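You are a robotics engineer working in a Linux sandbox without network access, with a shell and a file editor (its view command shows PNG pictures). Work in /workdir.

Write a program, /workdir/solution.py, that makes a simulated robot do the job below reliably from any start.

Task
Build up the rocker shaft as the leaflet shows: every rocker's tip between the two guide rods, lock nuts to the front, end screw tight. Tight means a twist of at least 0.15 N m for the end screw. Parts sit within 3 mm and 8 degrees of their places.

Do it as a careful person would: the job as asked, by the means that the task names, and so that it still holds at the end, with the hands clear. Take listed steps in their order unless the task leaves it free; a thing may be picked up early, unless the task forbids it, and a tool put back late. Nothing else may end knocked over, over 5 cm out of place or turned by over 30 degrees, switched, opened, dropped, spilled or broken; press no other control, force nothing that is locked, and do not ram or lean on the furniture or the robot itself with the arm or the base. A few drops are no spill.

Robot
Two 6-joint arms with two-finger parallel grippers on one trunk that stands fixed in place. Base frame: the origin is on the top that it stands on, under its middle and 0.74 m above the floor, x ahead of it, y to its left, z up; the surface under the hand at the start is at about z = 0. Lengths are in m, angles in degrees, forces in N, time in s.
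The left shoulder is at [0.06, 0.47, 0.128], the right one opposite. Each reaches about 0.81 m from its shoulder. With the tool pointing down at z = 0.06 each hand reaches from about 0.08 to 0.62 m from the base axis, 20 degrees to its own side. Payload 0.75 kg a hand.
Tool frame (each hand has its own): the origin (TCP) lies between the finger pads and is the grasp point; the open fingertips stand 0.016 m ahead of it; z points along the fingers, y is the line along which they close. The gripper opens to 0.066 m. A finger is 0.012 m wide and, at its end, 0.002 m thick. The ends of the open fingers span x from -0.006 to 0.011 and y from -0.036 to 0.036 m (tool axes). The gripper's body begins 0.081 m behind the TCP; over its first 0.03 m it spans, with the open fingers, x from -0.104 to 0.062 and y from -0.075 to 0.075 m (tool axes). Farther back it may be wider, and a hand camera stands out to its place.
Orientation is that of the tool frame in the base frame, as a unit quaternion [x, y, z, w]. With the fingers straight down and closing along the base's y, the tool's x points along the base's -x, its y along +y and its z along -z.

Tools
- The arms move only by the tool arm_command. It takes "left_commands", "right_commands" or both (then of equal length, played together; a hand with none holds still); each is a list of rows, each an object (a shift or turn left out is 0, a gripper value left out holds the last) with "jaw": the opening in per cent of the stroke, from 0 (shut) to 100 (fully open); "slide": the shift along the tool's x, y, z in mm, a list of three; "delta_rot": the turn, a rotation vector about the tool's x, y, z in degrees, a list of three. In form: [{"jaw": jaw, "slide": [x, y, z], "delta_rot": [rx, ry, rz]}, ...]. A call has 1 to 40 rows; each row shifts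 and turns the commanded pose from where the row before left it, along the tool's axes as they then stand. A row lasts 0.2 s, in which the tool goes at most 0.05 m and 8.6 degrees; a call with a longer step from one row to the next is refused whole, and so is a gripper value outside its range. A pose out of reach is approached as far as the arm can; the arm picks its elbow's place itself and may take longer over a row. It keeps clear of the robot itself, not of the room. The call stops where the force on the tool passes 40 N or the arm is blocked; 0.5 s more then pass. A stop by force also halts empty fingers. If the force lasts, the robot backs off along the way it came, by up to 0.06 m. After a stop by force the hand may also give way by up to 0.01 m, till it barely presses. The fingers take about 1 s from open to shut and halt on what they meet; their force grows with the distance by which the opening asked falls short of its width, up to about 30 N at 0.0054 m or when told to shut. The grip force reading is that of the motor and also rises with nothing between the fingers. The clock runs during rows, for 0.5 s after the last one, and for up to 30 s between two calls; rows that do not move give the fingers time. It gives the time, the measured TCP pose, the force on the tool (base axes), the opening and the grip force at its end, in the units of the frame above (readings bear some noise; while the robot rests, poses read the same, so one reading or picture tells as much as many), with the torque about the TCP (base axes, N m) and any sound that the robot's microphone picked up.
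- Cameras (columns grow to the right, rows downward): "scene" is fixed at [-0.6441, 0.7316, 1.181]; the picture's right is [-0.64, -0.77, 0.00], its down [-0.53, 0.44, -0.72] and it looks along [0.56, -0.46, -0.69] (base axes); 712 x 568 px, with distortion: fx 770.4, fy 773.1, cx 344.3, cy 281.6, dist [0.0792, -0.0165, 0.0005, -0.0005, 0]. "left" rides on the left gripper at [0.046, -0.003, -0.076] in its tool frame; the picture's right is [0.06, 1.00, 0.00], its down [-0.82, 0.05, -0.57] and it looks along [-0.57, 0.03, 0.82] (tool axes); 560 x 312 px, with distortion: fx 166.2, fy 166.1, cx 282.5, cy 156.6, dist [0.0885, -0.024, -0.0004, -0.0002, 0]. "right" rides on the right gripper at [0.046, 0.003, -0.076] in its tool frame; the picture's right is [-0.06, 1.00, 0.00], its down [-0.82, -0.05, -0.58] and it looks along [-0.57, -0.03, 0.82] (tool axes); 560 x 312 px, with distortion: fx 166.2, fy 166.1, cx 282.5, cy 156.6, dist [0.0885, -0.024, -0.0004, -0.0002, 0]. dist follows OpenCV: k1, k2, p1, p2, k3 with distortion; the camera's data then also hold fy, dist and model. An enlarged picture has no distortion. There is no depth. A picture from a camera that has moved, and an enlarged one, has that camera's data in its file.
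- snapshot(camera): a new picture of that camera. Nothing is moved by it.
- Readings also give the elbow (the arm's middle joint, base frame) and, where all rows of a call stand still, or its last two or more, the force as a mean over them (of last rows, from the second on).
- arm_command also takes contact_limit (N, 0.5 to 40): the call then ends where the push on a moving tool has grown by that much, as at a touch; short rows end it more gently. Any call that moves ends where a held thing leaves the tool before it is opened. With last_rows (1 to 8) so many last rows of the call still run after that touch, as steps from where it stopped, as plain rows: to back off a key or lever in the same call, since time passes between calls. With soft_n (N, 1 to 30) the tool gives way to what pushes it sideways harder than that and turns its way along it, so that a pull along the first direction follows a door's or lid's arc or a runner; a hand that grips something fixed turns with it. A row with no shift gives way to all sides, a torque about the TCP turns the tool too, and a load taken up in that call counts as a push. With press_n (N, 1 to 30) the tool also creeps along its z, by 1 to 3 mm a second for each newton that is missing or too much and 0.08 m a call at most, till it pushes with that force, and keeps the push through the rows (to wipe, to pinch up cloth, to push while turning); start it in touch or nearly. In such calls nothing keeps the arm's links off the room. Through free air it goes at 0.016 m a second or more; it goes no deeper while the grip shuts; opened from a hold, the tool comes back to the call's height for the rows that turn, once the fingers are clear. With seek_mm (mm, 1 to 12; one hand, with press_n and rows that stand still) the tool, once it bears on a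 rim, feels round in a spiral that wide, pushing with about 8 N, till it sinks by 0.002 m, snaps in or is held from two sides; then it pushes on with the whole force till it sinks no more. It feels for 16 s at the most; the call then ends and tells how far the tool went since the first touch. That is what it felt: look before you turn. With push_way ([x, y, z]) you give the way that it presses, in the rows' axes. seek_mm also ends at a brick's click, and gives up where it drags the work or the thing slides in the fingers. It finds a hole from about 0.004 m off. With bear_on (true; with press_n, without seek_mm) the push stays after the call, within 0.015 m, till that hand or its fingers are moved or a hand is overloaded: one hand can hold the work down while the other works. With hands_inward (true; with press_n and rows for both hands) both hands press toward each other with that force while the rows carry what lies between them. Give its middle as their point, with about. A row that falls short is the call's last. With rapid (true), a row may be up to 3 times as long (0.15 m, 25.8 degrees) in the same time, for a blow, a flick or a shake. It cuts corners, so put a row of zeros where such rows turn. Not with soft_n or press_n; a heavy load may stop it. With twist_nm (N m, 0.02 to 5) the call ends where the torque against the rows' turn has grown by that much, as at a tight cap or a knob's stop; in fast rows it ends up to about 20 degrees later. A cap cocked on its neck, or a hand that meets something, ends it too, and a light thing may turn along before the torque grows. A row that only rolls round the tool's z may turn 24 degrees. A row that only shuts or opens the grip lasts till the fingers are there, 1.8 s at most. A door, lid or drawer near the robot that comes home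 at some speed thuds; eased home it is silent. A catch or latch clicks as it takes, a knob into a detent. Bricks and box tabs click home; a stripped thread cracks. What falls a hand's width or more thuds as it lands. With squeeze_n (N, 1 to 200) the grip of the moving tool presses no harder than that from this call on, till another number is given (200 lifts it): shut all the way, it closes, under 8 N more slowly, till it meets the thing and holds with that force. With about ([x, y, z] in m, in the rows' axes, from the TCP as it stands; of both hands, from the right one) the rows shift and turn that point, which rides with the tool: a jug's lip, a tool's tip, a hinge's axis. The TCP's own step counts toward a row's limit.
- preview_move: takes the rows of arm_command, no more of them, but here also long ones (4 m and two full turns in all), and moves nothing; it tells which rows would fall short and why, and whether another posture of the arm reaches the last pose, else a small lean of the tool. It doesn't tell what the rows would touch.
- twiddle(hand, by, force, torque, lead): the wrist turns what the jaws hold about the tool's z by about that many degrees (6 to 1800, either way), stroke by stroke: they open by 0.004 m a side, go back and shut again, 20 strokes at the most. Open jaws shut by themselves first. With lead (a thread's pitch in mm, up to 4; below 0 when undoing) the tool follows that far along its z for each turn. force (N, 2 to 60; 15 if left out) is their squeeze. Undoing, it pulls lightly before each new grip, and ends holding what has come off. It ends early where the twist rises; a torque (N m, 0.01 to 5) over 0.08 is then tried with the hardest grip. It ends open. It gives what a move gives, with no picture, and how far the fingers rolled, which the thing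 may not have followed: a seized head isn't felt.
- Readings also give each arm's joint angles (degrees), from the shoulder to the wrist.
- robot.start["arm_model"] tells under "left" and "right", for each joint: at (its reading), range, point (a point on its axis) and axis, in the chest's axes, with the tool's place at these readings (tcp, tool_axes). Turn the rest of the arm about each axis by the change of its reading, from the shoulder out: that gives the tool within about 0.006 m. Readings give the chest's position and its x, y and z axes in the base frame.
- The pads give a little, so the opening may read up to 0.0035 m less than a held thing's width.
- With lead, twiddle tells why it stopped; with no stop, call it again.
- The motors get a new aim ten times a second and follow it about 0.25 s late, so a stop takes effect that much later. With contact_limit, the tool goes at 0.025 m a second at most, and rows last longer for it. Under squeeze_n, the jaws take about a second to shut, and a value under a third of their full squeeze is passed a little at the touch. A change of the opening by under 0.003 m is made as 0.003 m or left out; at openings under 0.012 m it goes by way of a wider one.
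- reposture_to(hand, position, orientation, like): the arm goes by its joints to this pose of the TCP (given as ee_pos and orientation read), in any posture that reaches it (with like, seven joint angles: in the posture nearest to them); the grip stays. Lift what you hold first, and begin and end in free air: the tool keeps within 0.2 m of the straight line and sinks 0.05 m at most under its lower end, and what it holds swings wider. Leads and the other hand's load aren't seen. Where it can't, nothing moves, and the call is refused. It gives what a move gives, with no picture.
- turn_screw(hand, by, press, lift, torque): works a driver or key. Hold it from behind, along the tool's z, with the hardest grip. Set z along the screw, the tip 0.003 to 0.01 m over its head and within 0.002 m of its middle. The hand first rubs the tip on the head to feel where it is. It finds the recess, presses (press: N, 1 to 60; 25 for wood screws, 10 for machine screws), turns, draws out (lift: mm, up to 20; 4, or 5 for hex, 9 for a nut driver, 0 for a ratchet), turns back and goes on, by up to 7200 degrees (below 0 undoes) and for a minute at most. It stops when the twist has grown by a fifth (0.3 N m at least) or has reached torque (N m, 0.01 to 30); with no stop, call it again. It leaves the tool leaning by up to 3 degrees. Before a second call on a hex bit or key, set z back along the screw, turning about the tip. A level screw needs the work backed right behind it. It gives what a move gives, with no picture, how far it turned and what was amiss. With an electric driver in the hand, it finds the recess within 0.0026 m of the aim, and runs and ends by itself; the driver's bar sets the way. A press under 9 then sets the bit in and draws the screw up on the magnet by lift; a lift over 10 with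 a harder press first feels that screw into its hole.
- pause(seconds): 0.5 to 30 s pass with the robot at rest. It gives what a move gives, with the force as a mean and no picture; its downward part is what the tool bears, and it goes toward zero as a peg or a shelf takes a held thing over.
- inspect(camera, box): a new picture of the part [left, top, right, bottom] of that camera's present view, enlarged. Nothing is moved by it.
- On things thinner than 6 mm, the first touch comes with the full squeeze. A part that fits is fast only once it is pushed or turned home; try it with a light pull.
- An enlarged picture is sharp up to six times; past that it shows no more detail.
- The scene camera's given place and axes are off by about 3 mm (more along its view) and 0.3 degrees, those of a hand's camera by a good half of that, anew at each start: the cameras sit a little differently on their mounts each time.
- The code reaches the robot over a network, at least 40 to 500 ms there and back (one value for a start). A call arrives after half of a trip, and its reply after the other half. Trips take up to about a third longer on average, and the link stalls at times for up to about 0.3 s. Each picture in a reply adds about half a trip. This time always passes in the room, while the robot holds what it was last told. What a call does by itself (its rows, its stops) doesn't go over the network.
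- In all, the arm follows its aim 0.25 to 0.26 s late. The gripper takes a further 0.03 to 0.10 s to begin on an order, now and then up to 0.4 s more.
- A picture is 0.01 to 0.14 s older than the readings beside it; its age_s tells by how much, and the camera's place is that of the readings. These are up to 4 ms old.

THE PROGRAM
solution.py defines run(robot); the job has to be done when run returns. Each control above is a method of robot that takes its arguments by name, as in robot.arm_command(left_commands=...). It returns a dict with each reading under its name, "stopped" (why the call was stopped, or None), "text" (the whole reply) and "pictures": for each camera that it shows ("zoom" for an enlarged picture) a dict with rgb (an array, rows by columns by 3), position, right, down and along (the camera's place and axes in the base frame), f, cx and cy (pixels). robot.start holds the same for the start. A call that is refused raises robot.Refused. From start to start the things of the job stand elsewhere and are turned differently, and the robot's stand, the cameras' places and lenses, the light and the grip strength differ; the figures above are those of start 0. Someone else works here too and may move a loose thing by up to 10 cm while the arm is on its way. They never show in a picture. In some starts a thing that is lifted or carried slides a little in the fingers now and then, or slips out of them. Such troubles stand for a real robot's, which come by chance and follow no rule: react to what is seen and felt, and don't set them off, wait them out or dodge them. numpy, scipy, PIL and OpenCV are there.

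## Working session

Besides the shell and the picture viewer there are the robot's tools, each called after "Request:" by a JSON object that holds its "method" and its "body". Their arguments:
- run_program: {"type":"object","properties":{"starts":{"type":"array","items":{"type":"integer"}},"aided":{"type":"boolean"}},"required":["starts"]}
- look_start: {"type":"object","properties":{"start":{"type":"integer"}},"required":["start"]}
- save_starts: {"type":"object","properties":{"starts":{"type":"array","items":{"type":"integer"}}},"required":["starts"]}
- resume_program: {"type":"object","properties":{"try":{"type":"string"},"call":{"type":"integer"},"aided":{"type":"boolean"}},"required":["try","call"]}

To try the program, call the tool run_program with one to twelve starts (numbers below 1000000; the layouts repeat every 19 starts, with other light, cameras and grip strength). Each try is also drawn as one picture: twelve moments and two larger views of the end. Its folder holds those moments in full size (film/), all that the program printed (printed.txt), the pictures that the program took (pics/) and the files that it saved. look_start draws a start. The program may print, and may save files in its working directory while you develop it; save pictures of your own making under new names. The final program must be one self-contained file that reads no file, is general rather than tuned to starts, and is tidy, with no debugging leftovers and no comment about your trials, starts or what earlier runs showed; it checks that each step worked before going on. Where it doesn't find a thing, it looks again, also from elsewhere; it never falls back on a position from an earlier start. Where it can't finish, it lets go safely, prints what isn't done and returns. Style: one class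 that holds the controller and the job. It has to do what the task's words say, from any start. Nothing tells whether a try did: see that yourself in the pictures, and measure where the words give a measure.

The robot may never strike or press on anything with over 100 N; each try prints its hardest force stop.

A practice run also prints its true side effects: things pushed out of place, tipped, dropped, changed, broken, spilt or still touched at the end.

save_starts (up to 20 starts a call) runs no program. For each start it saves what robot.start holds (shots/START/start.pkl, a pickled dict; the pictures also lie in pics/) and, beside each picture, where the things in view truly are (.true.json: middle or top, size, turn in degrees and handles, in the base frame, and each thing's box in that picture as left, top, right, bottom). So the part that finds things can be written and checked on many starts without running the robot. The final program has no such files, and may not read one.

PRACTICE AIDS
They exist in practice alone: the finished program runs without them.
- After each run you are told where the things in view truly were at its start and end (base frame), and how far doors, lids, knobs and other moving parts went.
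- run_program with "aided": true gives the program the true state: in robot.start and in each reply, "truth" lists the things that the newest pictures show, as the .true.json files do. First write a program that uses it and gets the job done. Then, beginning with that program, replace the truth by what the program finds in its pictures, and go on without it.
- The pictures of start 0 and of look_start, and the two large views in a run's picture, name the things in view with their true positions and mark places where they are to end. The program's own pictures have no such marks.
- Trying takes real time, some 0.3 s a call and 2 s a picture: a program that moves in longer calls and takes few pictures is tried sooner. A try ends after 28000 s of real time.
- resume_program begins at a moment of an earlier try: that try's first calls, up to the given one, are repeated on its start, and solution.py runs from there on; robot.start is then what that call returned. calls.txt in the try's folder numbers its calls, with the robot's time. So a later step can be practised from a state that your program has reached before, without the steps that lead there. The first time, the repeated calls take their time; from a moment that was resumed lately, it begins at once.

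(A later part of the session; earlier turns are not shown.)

```bash
cd /workdir; cat dev/src/a_head.py
```

```text
"""Builds up the rocker shaft on its jig.

Lengths are in mm and angles in degrees, in the base frame unless a name says otherwise.
The arms' readings are several degrees off, so a Kalman filter keeps each arm's calibration
together with the poses of the jig and the parts, and corrects all of them from the edges
seen in every hand picture.
"""
from itertools import combinations, islice, product
from types import SimpleNamespace as Record

import cv2
import numpy as np
from scipy.linalg import block_diag
from scipy.spatial import ConvexHull
from scipy.spatial.transform import Rotation

# The leaflet's order, from the foot of the shaft upward.
ORDER = ['collar', 'exhaust', 'pedestal', 'intake', 'sleeve', 'intake', 'pedestal', 'exhaust',
         'sleeve', 'exhaust', 'pedestal', 'intake', 'collar', 'cap']
ROCKERS = ('exhaust', 'intake')
ROUND = ('collar', 'sleeve', 'cap', 'screw')
UP = np.array([0., 0., 1.])
TABLE = np.array([[-200., -520.], [600., 520.]])            # where things are looked for
ON_TABLE = [10, 10, 0.05, 0.02, 0.02, 15]                   # doubt about a thing that stands there
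IN_HAND = [2, 1, 2, 2, 4, 2]                                # and about one just taken, in tool axes
SLIP = [0.15, 0.05, 0.15, 0.5, 0.8, 0.3]                    # how far it may move there unseen
PLAIN_MATCH, SURE_MATCH = 0.55, 0.66                        # scores to know a thing again, and anew
SURVEY_LINES = (220, 110, 330, 170)                         # x of the lines from which the hands look
TILES = [(188, 100, 378, 206), (110, 5, 300, 111), (265, 5, 455, 111)]  # what the open fingers leave free

# Arm: a shoulder, an elbow and a spherical wrist. SIDE is the sign of a shoulder's y.
SIDE = {'left': 1, 'right': -1}
OTHER = {'left': 'right', 'right': 'left'}
SHOULDER = np.array([60., 470., 128.])
UPPER_ARM, ARM_KINK = np.hypot(300, 60), np.degrees(np.arctan2(60, 300))
FOREARM, WRIST_TO_TCP = 300., 199.74
TOOL_AXES = np.array([[0., 0, 1], [0, 1, 0], [-1, 0, 0]])
JOINT_MIN = np.array([-58., -100, 28, -170, 8, -172])
JOINT_MAX = np.array([75.5, 66, 172, 170, 123, 172])
SAG = np.array([0, 0.13, 0.115, 0.45, 0.38, 0])             # how far a joint gives to its load
PLAY = np.array([0.3, 0.07, 0.2, 0.12, 0.15, 0.25])         # friction's dead band, each way
PLAY_BY_LOAD = np.array([0, 0.075, 0.07, 0, 0, 0])
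STEP_SCATTER = np.array([0.08, 0.08, 0.1, 0.2, 0.18, 0.2])  # of a joint's step, from stick-slip
STROKE = 66.
LIGHT_GRIP = 5.                                             # N; lets a part find its own way
STROKE_ANGLE = 160.                                         # of one twirl of the screw
HOVER = 40.                                                 # how high a hand waits over a place
SQUARELY = np.array([1, 1, 0.6, 1, 1, 0.5])                 # weights of a pose's error in mm and degrees
CENTRED = np.array([1, 1, 0.3, 0.5, 0.5, 0.3])
FINGERTIP = np.array([2.6, 0., 16.3])                       # middle of the tips, tool axes
TIP_CORNER = np.array([7.8, 0., 16.5])                      # and their corner on the camera's side
THREADED = 224.                                             # as low as a hand can hold a part on the shaft
SHORT_FALL = 60.                                            # a part may slide so far down the shaft by itself
LIFT_TOP, LIFT_BACK = 197., 35.                             # where the other hand takes over, and its way in
TIGHT = 0.6                                                 # N m at the wrist, 0.15 of which is its friction
ATTEMPTS = 5

# An arm's calibration, and how little is known of it at first.
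OFFSET, BASE, MOUNT_TURN, MOUNT_SHIFT, WOBBLE = (slice(0, 6), slice(6, 9), slice(9, 12),
                                                 slice(12, 15), slice(15, 21))
WOBBLE_SIGMA = np.array([0.05, 0.07, 0.07, 0.15, 0.15, 0.15])
ARM_SIGMA = np.r_[1, 1, 1, 2.5, 2.5, 2.5, [7] * 3, [0.25] * 3, [1.2] * 3, WOBBLE_SIGMA]


def turn(axis, angle):
    """Rotation about the x, y or z axis (0, 1, 2)."""
    c, s = np.cos(np.radians(angle)), np.sin(np.radians(angle))
    i, j = (axis + 1) % 3, (axis + 2) % 3
    matrix = np.eye(3)
    matrix[i, i], matrix[i, j], matrix[j, i], matrix[j, j] = c, -s, s, c
    return matrix


def from_rotvec(vector):
    return cv2.Rodrigues(np.radians(vector))[0]


def to_rotvec(matrix):
    return Rotation.from_matrix(matrix).as_rotvec(degrees=True)


def yaw_of(matrix):
    return np.degrees(np.arctan2(matrix[1, 0], matrix[0, 0]))


def wrap(angle):
    return (angle + 180) % 360 - 180


def leaning(heading, lean, side_lean=0.):
    """Tool axes with the fingers down and toward a heading; lean > 0 has the camera on top."""
    return turn(2, heading + 180) @ turn(0, side_lean) @ turn(1, 180 + lean)


def aim_at(p, R, point=FINGERTIP, weights=SQUARELY):
    """A pose for the tool, with the point of the tool that matters and how its errors count."""
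    return Record(p=p, R=R, point=point, weights=weights)


def forward(hand, q):
    """TCP, tool axes and elbow of the nominal arm."""
    sign = -SIDE[hand]
    swing = turn(2, sign * q[0])
    elbow = SHOULDER * [1, -sign, 1] + (swing @ turn(1, q[1] + ARM_KINK))[:, 2] * UPPER_ARM
    forearm = swing @ turn(1, q[1] + q[2] - 90)
    wrist = forearm @ turn(0, sign * q[3]) @ turn(1, q[4]) @ turn(0, sign * q[5])
    return elbow + forearm[:, 0] * FOREARM + wrist[:, 0] * WRIST_TO_TCP, wrist @ TOOL_AXES, elbow


def inverse(hand, p, R):
    """Joint angles of the nominal arm, or None beyond its reach."""
    sign = -SIDE[hand]
    wrist = p - R[:, 2] * WRIST_TO_TCP - SHOULDER * [1, -sign, 1]
    out, span = np.hypot(*wrist[:2]), np.linalg.norm(wrist)
    if not 60 < span < UPPER_ARM + FOREARM:
        return None
    shoulder = np.arccos((UPPER_ARM ** 2 + span ** 2 - FOREARM ** 2) / (2 * UPPER_ARM * span))
    elbow = np.arccos((UPPER_ARM ** 2 + FOREARM ** 2 - span ** 2) / (2 * UPPER_ARM * FOREARM))
    swing = np.degrees(np.arctan2(wrist[1], wrist[0]))
    q2 = np.degrees(np.arctan2(out, wrist[2]) - shoulder) - ARM_KINK
    q3 = 180 - np.degrees(elbow) + ARM_KINK
    M = (turn(2, swing) @ turn(1, q2 + q3 - 90)).T @ R @ TOOL_AXES.T
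    q4, q5, q6 = np.degrees([np.arctan2(M[1, 0], -M[2, 0]), np.arccos(np.clip(M[0, 0], -1, 1)),
                             np.arctan2(M[0, 1], M[0, 2])])
    return np.array([sign * swing, q2, q3, sign * q4, q5, sign * q6])


def gravity_load(hand, q):
    """The weight's torque on each joint, in a unit that SAG and PLAY_BY_LOAD go by."""
    def energy(angles):
        p, R, elbow = forward(hand, angles)
        return 0.8 * elbow[2] + 1.6 * p[2] - (0.6 * WRIST_TO_TCP + 100) * R[2, 2]

    return (np.array([energy(q + step) for step in 0.01 * np.eye(6)]) - energy(q)) / np.radians(1)


# Shapes, made of convex solids.

def circle(radius, x=0., y=0., corners=24):
    angles = np.arange(corners) * 2 * np.pi / corners
    return np.c_[np.cos(angles), np.sin(angles)] * radius * (1 + 3.3 / corners ** 2) + [x, y]


def polygon(width, corners, first=0.):
    """A regular outline, so wide across its flats, with its first corner at that angle."""
    angles = np.radians(first + np.arange(corners) * 360 / corners)
    return np.c_[np.cos(angles), np.sin(angles)] * width / 2 / np.cos(np.pi / corners)


def rectangle(x0, x1, y0, y1):
    return np.array([(x0, y0), (x1, y0), (x1, y1), (x0, y1)], float)


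def mirrored(half):
    return np.array(half + [(x, -y) for x, y in half[::-1]], float)


def level(outline, z):
    return np.c_[outline, np.full(len(outline), float(z))]


def hull(*layers, bore=0., plain=True):
    """The solid round these points; plain: its outline shows plainly in pictures."""
    points = np.concatenate(layers).astype(float)
    mesh = ConvexHull(points)
    pairs = np.array([(face, other) for face, others in enumerate(mesh.neighbors) for other in others
                      if face < other and mesh.equations[face, :3] @ mesh.equations[other, :3] < 0.99999])
    ends = points[[np.intersect1d(*mesh.simplices[pair]) for pair in pairs]]
    low, high = points.min(0), points.max(0)
    return Record(corners=points[mesh.vertices], planes=np.unique(mesh.equations.round(6), axis=0),
                  ends=ends, faces=mesh.equations[pairs], middle=points.mean(0), low=low, high=high,
                  size=np.linalg.norm(points - points.mean(0), axis=1).max(), bore=bore, plain=plain)


def prism(outline, bottom, top, **options):
    return hull(level(outline, bottom), level(outline, top), **options)


def shape(height, solids, rims=(), fine_rims=()):
    """rims are (radius, z) of circles about the z axis; the fine ones show only from close by."""
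    return Record(height=height, solids=solids, rims=list(rims), fine_rims=list(fine_rims))


def bored(outline, height, *extras):
    return shape(height, [prism(outline, 0.3, height - 0.3, bore=BORE), *extras], [(BORE, height - CHAMFER)],
                 [(BORE + CHAMFER, height), (BORE, CHAMFER)])


BORE, CHAMFER = 9.15, 1.4
SHAFT_TOP, SEAT = 257.6, 36.
CAP_SEAT, CAP_TOP, SCREW_DROPPED = 253.6, 264.6, 272.1
SCREW_HEAD, SCREW_LENGTH, SCREW_PITCH = 8., 18., 1.25
SCREW_IN_BLOCK, KEY_IN_BLOCK = np.array([0., -70., 36.]), np.array([0., 0., 6.])
HANDLE = np.array([0., 0., 76.])                            # the middle of the key's T-handle
LEAFLET = np.array([(-210., -97, 0), (210, -97, 0), (210, 38, 265), (-210, 38, 265)])
ROCKER = bored(mirrored([(44.5, 2), (40, 6), (3.6, 15.25), (-3, 15.25), (-28.5, 7.6), (-33.2, 3)]), 16,
               prism(rectangle(-29, -20, -17, 15), 3, 13, plain=False))
SHAPES = {
    'exhaust': ROCKER,
    'intake': ROCKER,
    'pedestal': bored(mirrored([(28, 19), (4, 19), (-9.3, 11.1), (-12.6, 7.25), (-14.3, 2.5)])[:, ::-1], 20),
    'sleeve': bored(circle(12.9), 20),
    'collar': bored(circle(13.95), 10),
    'cap': shape(11, [prism(circle(13.95), 0.5, 10.5, bore=4.3)], [(4.3, 10.2)]),
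    'screw': shape(SCREW_HEAD, [prism(circle(6.5), 0, 7.6), prism(circle(4), -17.4, 0)]),
    'key': shape(84, [prism(polygon(6, 6), 0, 55), hull(level(circle(4.5), 55), level(circle(6.3), 68)),
                      hull(*[np.roll(level(polygon(width, 8, 22.5), x), 1, 1) + HANDLE
                             for width, x in ((9, -32), (16, -27.5), (16, 27.5), (9, 32))])]),
    # The block's origin lies under the key's hole.
    'block': shape(36, [prism(rectangle(-30, 30, -95, 25), 0, 35.5)], [], [(4.75, 36)]),
    # The leaflet's stand has a margin all round, as only the scene camera measures it.
    'leaflet': shape(275, [hull(level(rectangle(-230, 230, -110, 110), 0), level(rectangle(-230, 230, 28, 55), 275))]),
    # The jig's x points from the shaft to the fence; the rods stand at -y.
    'jig': shape(SHAFT_TOP, [
        hull(level(circle(9), SEAT), level(circle(9), SHAFT_TOP - 1.5), level(circle(7.5), SHAFT_TOP), bore=4.),
        prism(rectangle(-54, 54, -68.9, 68.9), 0, 10),
        prism(rectangle(-20, 29, -20, 20), 10, SEAT, plain=False),
        hull(level(rectangle(29.2, 37.2, -20, 20), 10), level(rectangle(29.2, 37.2, -20, 20), 230.5),
             level(rectangle(33, 37.2, -20, 20), 237.5)),
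        *[hull(level(circle(2.9, x, -35.9, 12), 10), level(circle(2.9, x, -35.9, 12), 237.5), [(x, -35.9, 240.5)])
          for x in (-13.5, 13.5)],
        *[prism(circle(4.6, x, y, 12), 10, 14) for x in (-44.3, 44.3) for y in (-59.4, 59.4)]],
        [(4., SHAFT_TOP - 0.8)], [(7.5, SHAFT_TOP)]),
    'trunk': shape(700, [prism(circle(52), 0, 72), prism(rectangle(-45, 40, -40, 40), 72, 135),
                         hull(level(circle(30), 100), level(circle(30, -160), 560)),
                         *[prism(circle(105, 60, y, 8), 0, 30) for y in (-470, 470)],
                         *[prism(circle(70, 60, y, 8), 30, 130) for y in (-470, 470)]]),
}
# Ways to grip a part: the point between the fingertips, the hand's heading, the width, a cost
# and, for the key, a lean to the side.
ROCKER_GRIPS = [((0.3, 0, 8), ahead + skew, width, cost) for ahead in (0, 180) for sign in (1, -1)
                for skew, width, cost in ((0, 30.5, 0), (15 * sign, 31, 2), (30 * sign, 34, 6), (45 * sign, 41, 12))
                if skew or sign > 0]
GRIPS = {
    'exhaust': ROCKER_GRIPS,
    'intake': ROCKER_GRIPS,
    'key': [(HANDLE + 4 * leaning(heading, 0, side)[:, 2] + 16 * bool(side) * turn(2, heading)[:, 0],
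             heading, 16, 8 * bool(side), side) for heading in (0, 180) for side in (0, 45, -45)],
    'pedestal': [((0, 6.8, 10), heading, 42.5, 0) for heading in (0, 180)]
                + [((0, 14, 10), heading, 38, 1) for heading in (90, 270)]
                + [((5.4 * sign, 8, 10), ahead - 34 * sign, 48, 3) for ahead in (0, 180) for sign in (1, -1)],
    **{kind: [((0, 0, z), heading, width, 0) for heading in range(0, 360, 15)]
       for kind, z, width in (('collar', 5.5, 28), ('cap', 6, 28), ('sleeve', 10, 26), ('screw', 4.5, 13))},
}
THREADING_LEANS = (30, 36, 24, 18, 41)                      # the camera then looks down the bore
ALL_LEANS = THREADING_LEANS + (10, 0, -15, -30, -40, -46, -51)
# The finger on the tool's +y side when the jaws are shut, and the boxes that hold the rest of a hand.
FINGER = hull([(-2.6, 0, 16.5), (7.8, 0, 16.5), (-2.6, 1.6, 16.5), (7.8, 1.6, 16.5),
               (-27, 7, -56), (28, 5, -50), (-27, 24, -56), (29, 24, -48),
               (-20, 7, -81), (20, 7, -81), (-20, 26, -81), (20, 26, -81)])
PALM = [((-32, 35), (-75, 75), (-111, -81)), ((35, 62), (-16, 16), (-111, -81)),
        ((-104, -45), (-30, 30), (-125, -92)), ((-75, -32), (-30, 30), (-150, -81))]
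SHAPES['finger'] = shape(0, [FINGER])
SHAPES['palm'] = shape(0, [*(prism(rectangle(*x, *y), *z) for x, y, z in PALM), prism(circle(45, corners=8), -240, -111)])


def along_segments(ends, lengths, spacing):
    """Points spread evenly over line segments, and the segment that each lies on."""
    total = np.cumsum(lengths)
    count = max(8, int(total[-1] / spacing))
    places = (np.arange(count) + 0.5) * total[-1] / count
    index = np.searchsorted(total, places)
    back = (total[index] - places) / lengths[index]
    return ends[index, 1] + back[:, None] * (ends[index, 0] - ends[index, 1]), index


def wire(solid, spacing):
    """Points along a solid's edges."""
    lengths = np.linalg.norm(solid.ends[:, 1] - solid.ends[:, 0], axis=1)
    return np.r_[solid.corners, along_segments(solid.ends, lengths, spacing)[0]]


def box_points(x, y, z):
    return np.array(list(product(*(np.linspace(a, b, int((b - a) / 14) + 2) for a, b in (x, y, z)))))


FINGER_POINTS = wire(FINGER, 9)
PALM_POINTS = np.concatenate([box_points(*box) for box in PALM])


def shape_edges(form, eye, spacing, fine):
    """Points, tangents and loop numbers of the edges that a shape shows to an eye.

    spacing is an angle in radians. Seen from the eye, a tangent has the material on its left.
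    """
    points, tangents = [], []
    for solid in form.solids:
        facing = solid.faces @ np.r_[eye, 1] > 0
        ends = solid.ends[facing[:, 0] != facing[:, 1]]
        if solid.plain and len(ends):
            rays = (ends - eye) / np.linalg.norm(ends - eye, axis=2, keepdims=True)
            sweep = np.cross(rays[:, 0], rays[:, 1])
            sides = (ends[:, 1] - ends[:, 0]) * np.sign(sweep @ (eye - solid.middle))[:, None]
            spots, index = along_segments(ends, np.linalg.norm(sweep, axis=1) + 1e-9, spacing)
            points.append(spots)
            tangents.append(sides[index] / (np.linalg.norm(sides[index], axis=1, keepdims=True) + 1e-9))
    for radius, z in form.rims + (form.fine_rims if fine else []):
        ring = circle(1, corners=max(12, int(2 * np.pi * radius / spacing / np.linalg.norm(eye - z * UP))))
        ring /= ring[0, 0]
        points.append(level(ring * radius, z))
        tangents.append(level(ring[:, ::-1] * [1, -1], 0))
    loops = np.repeat(np.arange(len(points)), [len(loop) for loop in points])
    return np.concatenate(points), np.concatenate(tangents), loops


def blocks_view(solid, eye, points, margin):
    """Which points lie behind a solid grown by the margin, all in the solid's frame."""
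    rays = points - eye
    toward = solid.middle - eye
    if (np.linalg.norm(np.cross(rays, toward), axis=1) / np.linalg.norm(rays, axis=1)).min() > solid.size + margin:
        return np.zeros(len(points), bool)
    rate = rays @ solid.planes[:, :3].T
    cross = (margin - solid.planes @ np.r_[eye, 1]) / np.where(np.abs(rate) < 1e-9, 1e-9, rate)
    enter = np.where(rate < 0, cross, 0).max(1)
    hidden = enter < np.where(rate >= 0, cross, 1).min(1, initial=1)
    if solid.bore:
        ends = (solid.high[2] - 1.2, solid.low[2] + 1.2)
        shares = [np.clip((z - eye[2]) / np.where(rays[:, 2] == 0, 1e-9, rays[:, 2]), 0, 1) for z in ends]
        radii = [np.linalg.norm(eye[:2] + rays[:, :2] * share[:, None], axis=1) for share in shares]
        hidden &= np.maximum(*radii) > solid.bore - margin
    return hidden


# Pictures.

def sample(image, pixels):
    pixels = pixels.astype(np.float32)
    flat = pixels.reshape(-1, pixels.shape[-2], 2)
    values = cv2.remap(image, flat[..., 0], flat[..., 1], cv2.INTER_LINEAR, borderMode=cv2.BORDER_REPLICATE)
    return values.reshape(pixels.shape[:-1] + image.shape[2:])


def colour_of(rgb, background):
    """Lightness, redness and yellowness against the background, as logarithms."""
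    red, green, blue = np.moveaxis(np.log((rgb + 4) / (background + 4)), -1, 0)
    return (red + green + blue) / 3, red - green, green - blue


def edge_field(image, blur):
    """The structure tensor of a picture, in a form from which edge_strength reads."""
    smooth = cv2.GaussianBlur(image, (0, 0), blur)
    gx, gy = (cv2.Sobel(smooth, cv2.CV_32F, *order, scale=blur / 8) for order in ((1, 0), (0, 1)))
    return np.dstack([(gx * gx - gy * gy).sum(2), 2 * (gx * gy).sum(2)])


def edge_strength(field, pixels, normals):
    """0 to 1: how plainly an edge with that normal runs through each pixel."""
    tensor = sample(field, pixels)
    nx, ny = normals[..., 0], normals[..., 1]
    across = np.maximum(tensor[..., 0] * (nx * nx - ny * ny) + tensor[..., 1] * 2 * nx * ny, 0)
    return across / (across + 0.3 ** 2)


def measure_edges(image, pixels, normals, reach):
    """Offset along each normal to the plainest edge near by, and that edge's weight."""
    offsets = np.arange(-reach - 1.5, reach + 1.6, 0.5)
    line = pixels[:, None] + offsets[:, None] * normals[:, None]
    along = normals[:, None, ::-1] * [1.2, -1.2]
    profile = sum(sample(image, line + k * along) for k in (-1, 0, 1)) / 3
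    slope, offsets = np.linalg.norm(profile[:, 4:] - profile[:, :-4], axis=2), offsets[2:-2]
    peak = (slope[:, 1:-1] >= slope[:, :-2]) & (slope[:, 1:-1] >= slope[:, 2:])
    best = np.argmax(peak * slope[:, 1:-1] * np.exp(-(offsets[1:-1] / reach) ** 2), 1) + 1
    rows = np.arange(len(best))
    before, at, after = (slope[rows, best + k] for k in (-1, 0, 1))
    fraction = np.clip(0.5 * (before - after) / np.minimum(before - 2 * at + after, -1e-6), -1, 1)
    return offsets[best] + 0.5 * fraction, peak[rows, best - 1] * at ** 2 / (at ** 2 + 0.5 ** 2)
```

```bash
cd /workdir; cat dev/src/b_est.py
```

```text
class ShaftBuilder:
    """The controller and the job."""

    class Failed(Exception):
        """A step that could not be done."""

    def __init__(self, robot):
        self.robot = robot
        self.reply = robot.start
        self.covariance = np.zeros((0, 0))
        self.bodies = [self.new_body('trunk', (0, 0, 0))]
        self.jig = None
        self.stack = []
        self.lost_at = None
        self.key_home = None
        self.lifts = {}
        self.witness = None
        self.arms = {hand: self.new_arm(hand) for hand in SIDE}

    # What is known: the arms' calibration and the bodies' poses.

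    def new_state(self, sigmas):
        first = len(self.covariance)
        self.covariance = block_diag(self.covariance, np.diag(np.square(sigmas)))
        return np.arange(first, len(self.covariance))

    def new_arm(self, hand):
        p, R = self.read_pose(hand)
        position, axes = self.read_camera(self.robot.start['pictures'][hand])
        q = inverse(hand, p, R)
        return Record(hand=hand, cal=np.zeros(len(ARM_SIGMA)), state=self.new_state(ARM_SIGMA),
                      mount=(R.T @ (position - p), R.T @ axes), lens=self.robot.start['pictures'][hand],
                      command=None, aimed=None, last_seen=q, lag=np.zeros(6), play=np.zeros(6), jaw=STROKE)

    def read_pose(self, hand):
        return (np.array(self.reply[hand + '_ee_pos']) * 1000,
                Rotation.from_quat(self.reply[hand + '_orientation']).as_matrix())

    @staticmethod
    def read_camera(picture):
        axes = np.array([picture['right'], picture['down'], picture['along']]).T
        return np.array(picture['position']) * 1000, Rotation.from_matrix(axes).as_matrix()

    def joints(self, hand):
        """The joint readings, in the finer form that the reading of the pose gives."""
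        if hand not in self.reply:
            q = inverse(hand, *self.read_pose(hand))
            read = np.delete(self.reply[hand + '_joint angles'], 2)
            self.reply[hand] = q if q is not None and np.abs(q - read).max() < 1 else read
        return self.reply[hand]

    def opening(self, hand):
        return self.reply[hand + '_gripper_width'] * 1000

    def tool(self, hand, q=None, cal=None):
        """Where the tool truly is at these joint readings."""
        q = self.joints(hand) if q is None else q
        cal = self.arms[hand].cal if cal is None else cal
        p, R, _ = forward(hand, q + cal[OFFSET] + cal[WOBBLE])
        return p + cal[BASE], R

    def camera(self, hand, q=None, cal=None):
        cal = self.arms[hand].cal if cal is None else cal
        p, R = self.tool(hand, q, cal)
        position, axes = self.arms[hand].mount
        return p + R @ (position + cal[MOUNT_SHIFT]), R @ from_rotvec(cal[MOUNT_TURN]) @ axes

    def reach(self, hand, p, R, spare=0.):
        """Joint readings that truly put the tool there, or None if the arm can't."""
        cal = self.arms[hand].cal
        q = inverse(hand, p - cal[BASE], R)
        if q is None:
            return None
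        q = wrap(q - cal[OFFSET] - cal[WOBBLE])
        return q if (q > JOINT_MIN + spare).all() and (q < JOINT_MAX - spare).all() else None

    def pose(self, body):
        """A body's pose is kept in the base frame, or in the frame of the tool that holds it."""
        if body.hand is None:
            return body.p, body.R
        p, R = self.tool(body.hand)
        return p + R @ body.p, R @ body.R

    @staticmethod
    def new_body(kind, p, yaw=0.):
        return Record(kind=kind, form=SHAPES[kind], p=np.array(p, float), R=turn(2, yaw),
                      hand=None, state=None, mounted=False)

    def limbs(self, hand):
        """A hand as bodies that stand in the way: two fingers, then the palm."""
        fingers = [Record(form=SHAPES['finger'], p=np.array([0, sign * self.opening(hand) / 2, 0]),
                          R=np.diag([1., sign, 1.]), hand=hand) for sign in (1, -1)]
        return fingers + [Record(form=SHAPES['palm'], p=np.zeros(3), R=np.eye(3), hand=hand)]

    def doubt(self, body, sigmas, axes=np.eye(3)):
        """Forgets how well a body was known; sigmas are shifts and turns about the given axes."""
        if body.state is None:
            body.state = self.new_state(np.zeros(6))
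        self.covariance[body.state] = self.covariance[:, body.state] = 0
        frame = block_diag(axes, axes)
        self.covariance[np.ix_(body.state, body.state)] = frame @ np.diag(np.square(sigmas)) @ frame.T

    def keep(self, body, shift=20.):
        """Takes a body that stands on the table into the model."""
        self.doubt(body, [shift, shift] + ON_TABLE[2:])
        self.bodies.append(body)

    def correct(self, change):
        for arm in self.arms.values():
            arm.cal += change[arm.state]
        for body in self.bodies:
            if body.state is not None:
                body.p = body.p + change[body.state[:3]]
                body.R = from_rotvec(change[body.state[3:]]) @ body.R

    def remember(self):
        return (self.covariance.copy(), [(arm, arm.cal.copy()) for arm in self.arms.values()],
                [(body, body.p, body.R) for body in self.bodies])

    def go_back_to(self, memory):
        covariance, arms, bodies = memory
        self.covariance, self.bodies = covariance.copy(), [body for body, _, _ in bodies]
        for arm, cal in arms:
            arm.cal = cal.copy()
        for body, p, R in bodies:
            body.p, body.R = p, R

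    def forget(self, body):
        self.bodies = [other for other in self.bodies if other is not body]

    def loose(self, *kinds):
        """The parts that lie on the table, all or of the given kinds."""
        return [body for body in self.bodies
                if body.kind in (kinds or ORDER) and body.hand is None and not body.mounted]

    def the(self, kind):
        return next((body for body in self.bodies if body.kind == kind), None)

    def held(self, hand):
        return next((body for body in self.bodies if body.hand == hand), None)

    def knows(self, body):
        return any(body is other for other in self.bodies)

    def age_wobble(self, arm, q):
        """The part of the error that belongs to one posture fades as the arm leaves it."""
        travel = np.linalg.norm(q - arm.last_seen)
        if travel > 0.3:
            kept, state = 0.95 * np.exp(-travel / 25), arm.state[WOBBLE]
            arm.cal[WOBBLE] *= kept
            self.covariance[state] *= kept
            self.covariance[:, state] *= kept
            self.covariance[state, state] += (1 - kept ** 2) * WOBBLE_SIGMA ** 2
            arm.last_seen = q

    def twists(self, frame, hand):
        """How the tool's or the camera's frame moves with each number of the arm's calibration."""
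        arm = self.arms[hand]
        p, R = frame(hand)
        result = np.zeros((6, len(self.covariance)))
        for k, step in zip(arm.state, np.eye(len(arm.cal)) * 1e-3):
            moved, turned = frame(hand, cal=arm.cal + step)
            spin = (turned @ R.T)[[2, 0, 1], [1, 2, 0]] / 1e-3
            result[:, k] = np.r_[(moved - p) / 1e-3 - np.cross(spin, p), spin]
        return result

    def body_twists(self, body):
        """How a body moves with each number of the model."""
        motion, axes = np.zeros((6, len(self.covariance))), np.eye(3)
        if body.hand:
            motion, axes = self.twists(self.tool, body.hand), self.tool(body.hand)[1]
        if body.state is not None:
            p, spins = self.pose(body)[0], np.radians(axes)
            motion[:, body.state] += np.block([[axes, np.cross(p, spins.T).T], [np.zeros((3, 3)), spins]])
        return motion

    def allow_slip(self, body):
        """A held body may have shifted a little, and swung about the fingertips."""
        slip = np.eye(6)
        slip[:3, 3:] = np.radians(np.cross(np.eye(3), body.p - FINGERTIP).T)
        self.covariance[np.ix_(body.state, body.state)] += slip * np.square(SLIP) @ slip.T

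    def touches(self, body, point, seat, height):
        """Corrects the model by a touch: this point of a held body is as high as the seat's top."""
        motion = self.body_twists(body) - self.body_twists(seat)
        rate = motion[2] + np.cross(motion[3:].T, point)[:, 2]
        spread = self.covariance @ rate
        gain = spread / (rate @ spread + 0.2 ** 2)
        self.correct(gain * (height - point[2]))
        self.covariance -= np.outer(gain, spread)

    # Seeing.

    def photograph(self, hand, box):
        picture = self.robot.inspect(camera=hand, box=[int(round(v)) for v in box])['pictures']['zoom']
        return self.new_view(hand, picture)

    def look_at(self, hand, point, radius):
        """An enlarged picture of what lies within the radius of a point."""
        lens = self.arms[hand].lens
        eye, axes = self.camera(hand)
        local = (point - eye) @ axes
        local[2] = max(local[2], 0.3 * np.linalg.norm(local))
        matrix = np.array([[lens['f'], 0, lens['cx']], [0, lens.get('fy', lens['f']), lens['cy']], [0, 0, 1]])
        middle = cv2.projectPoints(local[None], np.zeros(3), np.zeros(3), matrix, np.array(lens['dist']))[0].ravel()
        size = np.array(lens['rgb'].shape[1::-1])
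        half = size * np.clip(lens['f'] * radius * np.linalg.norm(local) / local[2] ** 2 / size[1], 1 / 12, 1 / 2)
        middle = np.clip(middle, half, size - half)
        return self.photograph(hand, np.r_[middle - half, middle + half])

    def new_view(self, hand, picture):
        for arm in self.arms.values():
            self.age_wobble(arm, self.joints(arm.hand))
        rgb = picture['rgb'].astype(np.float32)
        image = np.sqrt(rgb + 8) * 11 / np.sqrt(np.clip(np.median(rgb), 70, 200) + 8)
        return Record(hand=hand, limbs=self.limbs(hand)[:2] + self.limbs(OTHER[hand]), rgb=rgb, image=image, fields={},
                      smooth=cv2.GaussianBlur(image, (0, 0), 0.9), focal=picture['f'],
                      centre=np.array([picture['cx'], picture['cy']]), size=np.array(rgb.shape[1::-1]))

    def project(self, view, points):
        eye, axes = self.camera(view.hand)
        local = (points - eye) @ axes
        return view.centre + view.focal * local[..., :2] / np.maximum(local[..., 2:], 1)

    def on_level(self, view, pixels, z):
        """The points at height z that these pixels show."""
        eye, axes = self.camera(view.hand)
        flat = (np.array(pixels, float) - view.centre) / view.focal
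        rays = np.concatenate([flat, np.ones_like(flat[..., :1])], -1) @ axes.T
        return eye + rays * (z - eye[2]) / np.minimum(rays[..., 2:], -0.2)

    def behind(self, view, points, body, margin):
        p, R = self.pose(body)
        local = (np.vstack([self.camera(view.hand)[0], points]) - p) @ R
        return np.any([blocks_view(solid, local[0], local[1:], margin) for solid in body.form.solids], 0)

    def behind_hands(self, view, points, margin=1.5):
        return np.any([self.behind(view, points, limb, margin) for limb in view.limbs], 0)

    def visible(self, view, points, owner=None):
        pixels = self.project(view, points)
        seen = ((pixels > 3) & (pixels < view.size - 4)).all(1)
        if not seen.any():
            return seen
        seen &= ~self.behind_hands(view, points)
        for body in self.bodies:
            if body is not owner and not (owner and body.kind == owner.kind == 'jig'):
                seen &= ~self.behind(view, points, body, 0.2)
        return seen & ~self.behind(view, points, owner, -0.45) if owner else seen

    def edges(self, view, body, fine=False, spacing=5., heights=(-np.inf, np.inf)):
        """The edges that a body should show in a picture, about spacing pixels apart."""
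        p, R = self.pose(body)
        eye, axes = self.camera(view.hand)
        pixel = max((p + R[:, 2] * min(body.form.height, heights[1]) - eye) @ axes[:, 2], 20) / view.focal
        points, tangents, loops = shape_edges(body.form, (eye - p) @ R, spacing / view.focal, fine and pixel < 0.24)
        wanted = (points[:, 2] > heights[0]) & (points[:, 2] < heights[1])
        seen = wanted & self.visible(view, p + points @ R.T, body)
        local, points, tangents = points[seen], p + points[seen] @ R.T, tangents[seen] @ R.T
        pixels = self.project(view, points)
        normals = (self.project(view, points + 0.01 * tangents) - pixels)[:, ::-1] * [-1, 1]
        normals /= np.linalg.norm(normals, axis=1, keepdims=True) + 1e-12
        return Record(local=local, points=points, pixels=pixels, normals=normals, loops=loops[seen],
                      share=seen.sum() / max(wanted.sum(), 1), pixel=pixel)

    def match(self, view, edges, radius, angles=(0,), scales=(1,)):
        """Slides edges over the picture, up to radius pixels; gives the best score and place."""
        if len(edges.pixels) < 8:
            return 0., edges.pixels
        blur = int(np.clip(round(0.55 / edges.pixel), 1, 4))
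        if blur not in view.fields:
            view.fields[blur] = edge_field(view.image, blur)
        steps = np.arange(-(radius // blur), radius // blur + 1) * blur * 1.
        shifts = np.stack(np.meshgrid(steps, steps), -1).reshape(-1, 1, 2)
        shifts = shifts[np.linalg.norm(shifts[:, 0], axis=1) <= radius + 0.5]
        middle, best = edges.pixels.mean(0), (-1., None)
        for angle, scale in product(angles, scales):
            spin = turn(2, angle)[:2, :2].T
            pixels = middle + (edges.pixels - middle) @ spin * scale
            scores = np.concatenate([edge_strength(view.fields[blur], pixels + some, edges.normals @ spin).mean(1)
                                     for some in np.array_split(shifts, len(shifts) // 8000 + 1)])
            if scores.max() > best[0]:
                best = scores.max(), pixels + shifts[scores.argmax(), 0]
        return best

    def fit(self, view, bodies, matched=(), reach=4.):
        """Corrects the whole model from the edges of these bodies (iterated Kalman update).

        matched: (body, edges, pixels) that match gave; the fit sets out from those.
        """
        size = len(self.covariance)
        change = np.zeros(size)
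        for stage in [None] * (3 if matched else 0) + [reach, reach, reach * 0.6, 2., 1.5, 1.5]:
            camera_twists = self.twists(self.camera, view.hand)
            information, pull = np.zeros((size, size)), np.zeros(size)
            for body, edges, offsets, weights in self.observe(view, bodies, matched, stage):
                normal, gradient = self.edge_equations(view, edges, offsets, weights)
                motion = self.body_twists(body) - camera_twists
                information += motion.T @ normal @ motion
                pull += motion.T @ (gradient + normal @ motion @ change)
            gain = self.covariance @ np.linalg.inv(np.eye(size) + information @ self.covariance)
            self.correct(gain @ pull - change)
            change = gain @ pull
        self.covariance = (gain + gain.T) / 2

    def observe(self, view, bodies, matched, reach):
        if reach is None:
            for body, edges, pixels in matched:
                p, R = self.pose(body)
                edges.points = p + edges.local @ R.T
                offsets = ((pixels - self.project(view, edges.points)) * edges.normals).sum(1)
                yield body, edges, offsets, np.ones(len(offsets))
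            return
        for body in bodies:
            edges = self.edges(view, body, fine=reach <= 2)
            if len(edges.points) >= 8:
                offsets, weights = measure_edges(view.smooth, edges.pixels, edges.normals, max(reach, 1.5))
                yield body, edges, offsets, weights / (1 + (offsets / (0.5 * reach)) ** 2)

    def edge_equations(self, view, edges, offsets, weights):
        """Normal equations for a body's twist, allowing for a small bias in each loop of edges."""
        eye, axes = self.camera(view.hand)
        local = (edges.points - eye) @ axes
        depthwise = -(edges.normals * local[:, :2]).sum(1) / local[:, 2]
        rate = view.focal / local[:, 2:] * np.c_[edges.normals, depthwise] @ axes.T
        loops = edges.loops[:, None] == np.unique(edges.loops)
        biases = np.c_[loops, loops * edges.normals[:, :1], loops * edges.normals[:, 1:]]
        sigmas = np.repeat([0.4 + 0.12 / edges.pixel, 0.25 + 0.03 / edges.pixel], [loops.shape[1], 2 * loops.shape[1]])
        design = np.c_[rate, np.cross(edges.points, rate), biases]
        normal, gradient = design.T * weights @ design, design.T @ (weights * offsets)
        share = normal[:6, 6:] @ np.linalg.inv(normal[6:, 6:] + np.diag(sigmas ** -2.))
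        return normal[:6, :6] - share @ normal[6:, :6], gradient[:6] - share @ gradient[6:]

    def agreement(self, view, body):
        """The share of a body's edges that are found where the model has them."""
        edges = self.edges(view, body)
        if len(edges.points) < 8:
            return 0.
        slack = 1 + 0.35 / edges.pixel
        offsets, weights = measure_edges(view.smooth, edges.pixels, edges.normals, 2 * slack)
        return np.mean((np.abs(offsets) < slack) & (weights > 0.2))
```

```bash
cd /workdir; cat dev/src/c_find.py
```

```text
    # Finding things.

    def track(self, view, bodies=None):
        """Finds known bodies again and corrects the model; gives those found and those gone."""
        camera_twists = self.twists(self.camera, view.hand)
        matched, gone = [], []
        for body in self.loose(*ORDER, 'block') + [self.jig] if bodies is None else bodies:
            edges = self.edges(view, body)
            if edges.share < (0.6 if bodies is None and not body.mounted else 0.02) or len(edges.points) < 15:
                continue
            if body.hand:
                self.allow_slip(body)
            motion = self.body_twists(body) - camera_twists
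            shift = motion[:3] + np.cross(motion[3:].T, edges.points.mean(0)).T
            sigma = np.sqrt(np.linalg.eigvalsh(shift @ self.covariance @ shift.T)[-1])
            angles = (0,) if body.kind in ROUND + ('jig', 'key') else (0, -4, 4, -8, 8)
            score, pixels = self.match(view, edges, min(1.5 + 3 * sigma, 20) / edges.pixel, angles)
            if not body.mounted and score < 0.8:
                shifted = self.match(view, edges, min(8 + 3 * sigma, 20) / edges.pixel, angles)
                if shifted[0] > max(score + 0.1, PLAIN_MATCH):
                    score, pixels = shifted
                    self.doubt(body, IN_HAND if body.hand else ON_TABLE)
            if score < PLAIN_MATCH:
                gone.append(body)
            else:
                matched.append((body, edges, pixels))
        found = [body for body, _, _ in matched]
        if found:
            self.fit(view, found, matched)
        return found, gone

    def round_spots(self, view):
        """Pixels with a rim or a ring of a part's size round them, on the table."""
        corners = self.on_level(view, view.size * [[0, 0], [1, 0], [0, 1], [1, 1]], 14)[:, :2]
        low, high = np.maximum(corners.min(0), TABLE[0]), np.minimum(corners.max(0), TABLE[1])
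        if (high - low < 40).any():
            return []
        x, y = np.meshgrid(np.arange(low[0], high[0]), np.arange(low[1], high[1]))
        pixels = self.project(view, np.dstack([x, y, np.full(x.shape, 14.)]))
        field = edge_field(sample(view.smooth, pixels), 1)
        cells = np.dstack([x, y]) - low
        score = np.max([np.mean([edge_strength(field, cells + radius * normal, normal)
                                 for normal in circle(1, corners=16)], 0) for radius in (9.7, 13.5)], 0)
        score *= ((pixels > 8) & (pixels < view.size - 8)).all(2)
        peaks = (score == cv2.dilate(score, np.ones((21, 21)))) & (score > 0.5)
        return pixels[peaks][np.argsort(-score[peaks])[:20]]

    def kinds_by_colour(self, view, pixel):
        """What the part round this pixel can be, by the colour of its top."""
        def ring(radius):
            return sample(view.rgb, self.project(view, level(circle(radius), 0) + self.on_level(view, pixel, 14)))

        table = np.median(np.r_[ring(32), ring(42)], 0)
        light, red, yellow = colour_of(np.median(ring(11.8), 0), table)
        if red > 0.3 and red > yellow + 0.15:
            return ['exhaust']
        if yellow > 0.33:
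            return ['intake'] if np.mean(colour_of(ring(24), table)[2] > 0.3) > 0.06 else ['collar']
        if light < -0.3:
            return ['sleeve']
        return ['pedestal', 'cap'] if red + yellow > 0.07 else []

    def best_pose(self, view, kind, pixel):
        """The best match for a part of this kind with the middle of its top near the pixel."""
        best = Record(score=0.)
        place = self.on_level(view, pixel, SHAPES[kind].height) * [1, 1, 0]
        for yaw in (0,) if kind in ROUND else range(0, 360, 12):
            body = self.new_body(kind, place, yaw)
            edges = self.edges(view, body, spacing=max(4, view.focal / np.linalg.norm(place - self.camera(view.hand)[0]) * 3))
            if edges.share > 0.65:
                score, pixels = self.match(view, edges, 6 / edges.pixel, (0,) if kind in ROUND else (-4, 0, 4))
                if score > best.score:
                    best = Record(score=score, body=body, edges=edges, pixels=pixels)
        return best

    def detect(self, view):
        """Takes the parts that are new in this picture into the model."""
        for pixel in self.round_spots(view):
            spot = self.on_level(view, pixel, 14)
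            if not self.visible(view, spot[None] + 8 * UP)[0] or self.distance(spot[None], self.bodies)[0] < 7:
                continue
            options = [self.best_pose(view, kind, pixel) for kind in self.kinds_by_colour(view, pixel)]
            best = max(options, key=lambda option: option.score, default=Record(score=0.))
            if best.score > SURE_MATCH:
                self.keep(best.body)
                self.fit(view, [best.body], [(best.body, best.edges, best.pixels)])

    def update(self, view):
        """Brings the model up to date with a picture of the table."""
        for body in self.track(view)[1]:
            if not body.mounted:
                self.lose(body)
        if not self.the('block'):
            self.detect_block(view)
        self.detect(view)

    def lose(self, body):
        """Drops a body that is not where it was from the model, with whatever stood in it."""
        self.lost_at = self.pose(body)[0] * [1, 1, 0]
        for gone in [body] + (self.loose('screw', 'key') if body.kind == 'block' else []):
            self.forget(gone)

    def wood_in(self, view):
        """The middle of a wooden top in the picture, or None."""
        light, red, yellow = colour_of(view.rgb, np.median(view.rgb, (0, 1)))
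        wood = (light > -0.1) & (red > 0.12) & (red < 0.55) & (yellow > 0.22) & (yellow < 0.7)
        width = int(45 * view.focal / (self.camera(view.hand)[0][2] - 36))
        broad = cv2.blur(wood.astype(np.float32), (width, width), borderType=cv2.BORDER_CONSTANT) > 0.72
        return self.on_level(view, np.argwhere(broad).mean(0)[::-1], 36) if broad.any() else None

    def detect_block(self, view):
        """Takes the block into the model, and with it the screw and the key unless they are in use."""
        middle = self.wood_in(view)
        if middle is None or (middle[:2] < TABLE[0]).any() or (middle[:2] > TABLE[1]).any():
            return
        view = self.look_at(view.hand, middle, 120)
        best = Record(score=0.)
        for yaw in range(0, 180, 6):
            block = self.new_body('block', middle * [1, 1, 0] - turn(2, yaw) @ SCREW_IN_BLOCK * [0.5, 0.5, 0], yaw)
            edges = self.edges(view, block, spacing=8)
            score, pixels = self.match(view, edges, 35 / edges.pixel, (-2, 0, 2))
            if edges.share > 0.6 and score > best.score:
                best = Record(score=score, body=block, edges=edges, pixels=pixels)
        if best.score < PLAIN_MATCH:
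            return
        block = best.body
        self.keep(block)
        self.fit(view, [block], [(block, best.edges, best.pixels)])
        green = np.argwhere(colour_of(view.rgb, np.median(view.rgb, (0, 1)))[1] < -0.3)[:, ::-1]
        if not self.the('key') and len(green) < 50:
            self.forget(block)
            return
        if self.the('key'):
            turned_round = block.R[:, 1] @ self.key_home[:, 1] < 0
        else:
            turned_round = (self.on_level(view, np.median(green, 0), 85) - block.p) @ block.R[:, 1] < -35
        if turned_round:
            block.p, block.R = block.p + block.R @ SCREW_IN_BLOCK * [1, 1, 0], block.R @ turn(2, 180)
            self.doubt(block, ON_TABLE)
        self.key_home = block.R
        for kind, place in (('screw', SCREW_IN_BLOCK), ('key', KEY_IN_BLOCK)):
            if not self.the(kind):
                self.keep(self.new_body(kind, block.p + block.R @ place, yaw_of(block.R)), 6)

    def find_shaft_top(self, view):
        """A stand-in for the jig with its shaft's top where the picture has it, or None."""
        eye, _ = self.camera(view.hand)
        pixel = (eye[2] - SHAFT_TOP) / view.focal
        normals = np.r_[circle(1), circle(1, corners=16)]
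        rings = Record(pixels=view.size / 2 + np.r_[circle(9), circle(4, corners=16)] / pixel, normals=normals, pixel=pixel)
        score, pixels = self.match(view, rings, view.size[0] / 2, scales=np.geomspace(0.8, 1.3, 9))
        scale = pixels.std(0).mean() / rings.pixels.std(0).mean()
        top = eye + (self.on_level(view, pixels.mean(0), SHAFT_TOP) - eye) / scale
        return self.new_body('jig', top - SHAFT_TOP * UP) if score > SURE_MATCH else None

    def fit_jig(self, view, stand_in):
        """Matches the jig's head and its foot apart, since the camera's tilt is not known yet."""
        def match(jig, heights, radius):
            edges = self.edges(view, stand_in, heights=heights)
            return jig, edges, self.match(view, edges, radius / edges.pixel, range(-6, 7, 3), (0.96, 1, 1.04))[1]

        yaws = [yaw_of(self.jig.R)] if self.jig else [a + b for a in (0, 15, -15, 30, -30, 45) for b in (0, 180, 90, 270)]
        for yaw in yaws:
            memory, stand_in.R = self.remember(), turn(2, yaw)
            jig = self.jig or self.new_body('jig', stand_in.p * [1, 1, 0], yaw)
            if jig is not self.jig:
                self.keep(jig, 30)
            self.fit(view, [jig], [match(jig, (215, 300), 2), match(jig, (-1, 15), 50)], reach=6)
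            if self.agreement(view, jig) > 0.75:
                self.jig, jig.mounted = jig, True
                return True
            self.go_back_to(memory)
        return False

    def find_jig(self, hand):
        """Looks straight down on the shaft, which also gives the arm its first calibration."""
        spots = [(x, y, 0) for y in (15, -60, 90) for x in (220, 160, 285)]
        for spot in ([self.jig.p] * 2 if self.jig else []) + spots:
            for radius in (240, 135):
                q = self.pose_above(hand, np.array(spot, float) + 420 * UP)
                if q is None:
                    break
                self.travel(hand, q)
                view = self.look_at(hand, np.array(spot, float), radius)
                stand_in = self.find_shaft_top(view)
                if stand_in is None:
                    break
                spot = stand_in.p
            else:
                if self.fit_jig(view, stand_in):
                    return
        raise self.Failed('the jig was not found')

    def pose_above(self, hand, eye):
        """Joint readings with the camera at the eye, looking down between the fingers."""
        for swing, lean in sorted(product(range(0, 50, 5), (33, 28, 38)), key=lambda way: way[0] + abs(way[1] - 33)):
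            R = leaning(-SIDE[hand] * (90 + swing), lean)
            q = self.reach(hand, eye - R @ self.arms[hand].mount[0], R, 1)
            if q is not None:
                return q
        return None

    def find_leaflet(self):
        """Finds the leaflet's stand, which the arms have to keep clear of, in the scene camera's picture."""
        picture = self.robot.start['pictures']['scene']
        eye, axes = self.read_camera(picture)
        rgb = picture['rgb'].astype(np.float32)
        rim, side = along_segments(np.stack([LEAFLET, np.roll(LEAFLET, -1, 0)], 1), np.ones(4), 0.1)
        onward = rim + (np.roll(LEAFLET, -1, 0) - LEAFLET)[side] / 100

        def pixels(points):
            local = (points - eye) @ axes
            flat = local[..., :2] / np.maximum(local[..., 2:], 1)
            flat *= 1 + picture['dist'][0] * np.sum(flat ** 2, -1, keepdims=True)
            return flat * picture['f'] + [picture['cx'], picture['cy']]

        def best_of(spots, yaw, field, gap):
            """An edge all round counts if it has paper inside, and more with the table before its foot."""
            R = turn(2, yaw)
            at, ahead, inside, before = (pixels(spots[:, None] + points @ R.T) for points in (
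                rim, onward, rim + (LEAFLET.mean(0) - rim) * gap / 160, rim[side == 0] - [0, gap, 0]))
            normals = (ahead - at)[..., ::-1] * [-1, 1]
            edge = edge_strength(field, at, normals / np.linalg.norm(normals, axis=2, keepdims=True)) * sample(paper, inside)
            scores = edge.mean(1) + 0.5 * (edge[:, side == 0] * sample(table, before)).mean(1)
            scores *= (eye - spots) @ R @ np.cross(LEAFLET[1] - LEAFLET[0], LEAFLET[2] - LEAFLET[1]) > 0
            return Record(score=scores.max(), p=spots[scores.argmax()], yaw=yaw)

        places = np.array(list(product(range(-400, 700, 20), range(-600, 601, 20), [0.])))
        background = np.median(sample(rgb, pixels(places[np.abs(places - [200, 0, 0]).max(1) < 250])), 0)
        light, red, yellow = colour_of(cv2.GaussianBlur(rgb, (0, 0), 1), background)
        paper, table = (np.pad(mask[1:-1, 1:-1], 1).astype(np.float32)
                        for mask in ((red + yellow > 0.12) & (light > -0.5), red + yellow < 0.12))
        coarse, fine = (edge_field(np.sqrt(rgb + 8), blur) for blur in (4, 1))
        guesses = sorted((best_of(places, yaw, coarse, 20) for yaw in range(0, 360, 6)), key=lambda guess: -guess.score)
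        around = np.array(list(product(range(-36, 37, 3), range(-36, 37, 3), [0.])))
        best = max((best_of(guess.p + around, guess.yaw + more, fine, 8) for guess in guesses[:12] for more in range(-3, 4)),
                   key=lambda guess: guess.score)
        if best.score > 0.5:
            self.bodies.append(self.new_body('leaflet', best.p, best.yaw))

    def missing(self):
        """The kinds of things that the job still needs and the model doesn't have."""
        wanted, known = ORDER + ['block', 'screw', 'key'], [body.kind for body in self.bodies]
        return [kind for kind in dict.fromkeys(wanted) if known.count(kind) < wanted.count(kind)]

    def look_over(self, hand, q):
        if q is not None:
            self.travel(hand, q, STROKE)
            for box in TILES:
                self.update(self.photograph(hand, box))

    def survey(self, x):
        """Both hands look the table over from high up, each from its own side."""
        for hand in SIDE:
            self.take_turn(hand)
            for y in (80, 220, 360):
                self.look_over(hand, self.reach(hand, np.array([x, SIDE[hand] * y, 330.]), leaning(-SIDE[hand] * 90, 22)))

    def search(self):
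        """Looks for whatever is missing: first round the place where it was last, then everywhere."""
        if self.missing() and self.lost_at is not None:
            spot = self.lost_at
            hand = 'left' if spot[1] > 0 else 'right'
            for aside in ([0, 70, 0], [0, -50, 0]):
                if self.missing() and not self.held(hand):
                    self.take_turn(hand)
                    self.look_over(hand, self.pose_above(hand, spot + SIDE[hand] * np.array(aside) + 400 * UP))
        for x in SURVEY_LINES:
            if self.missing():
                self.survey(x)
```

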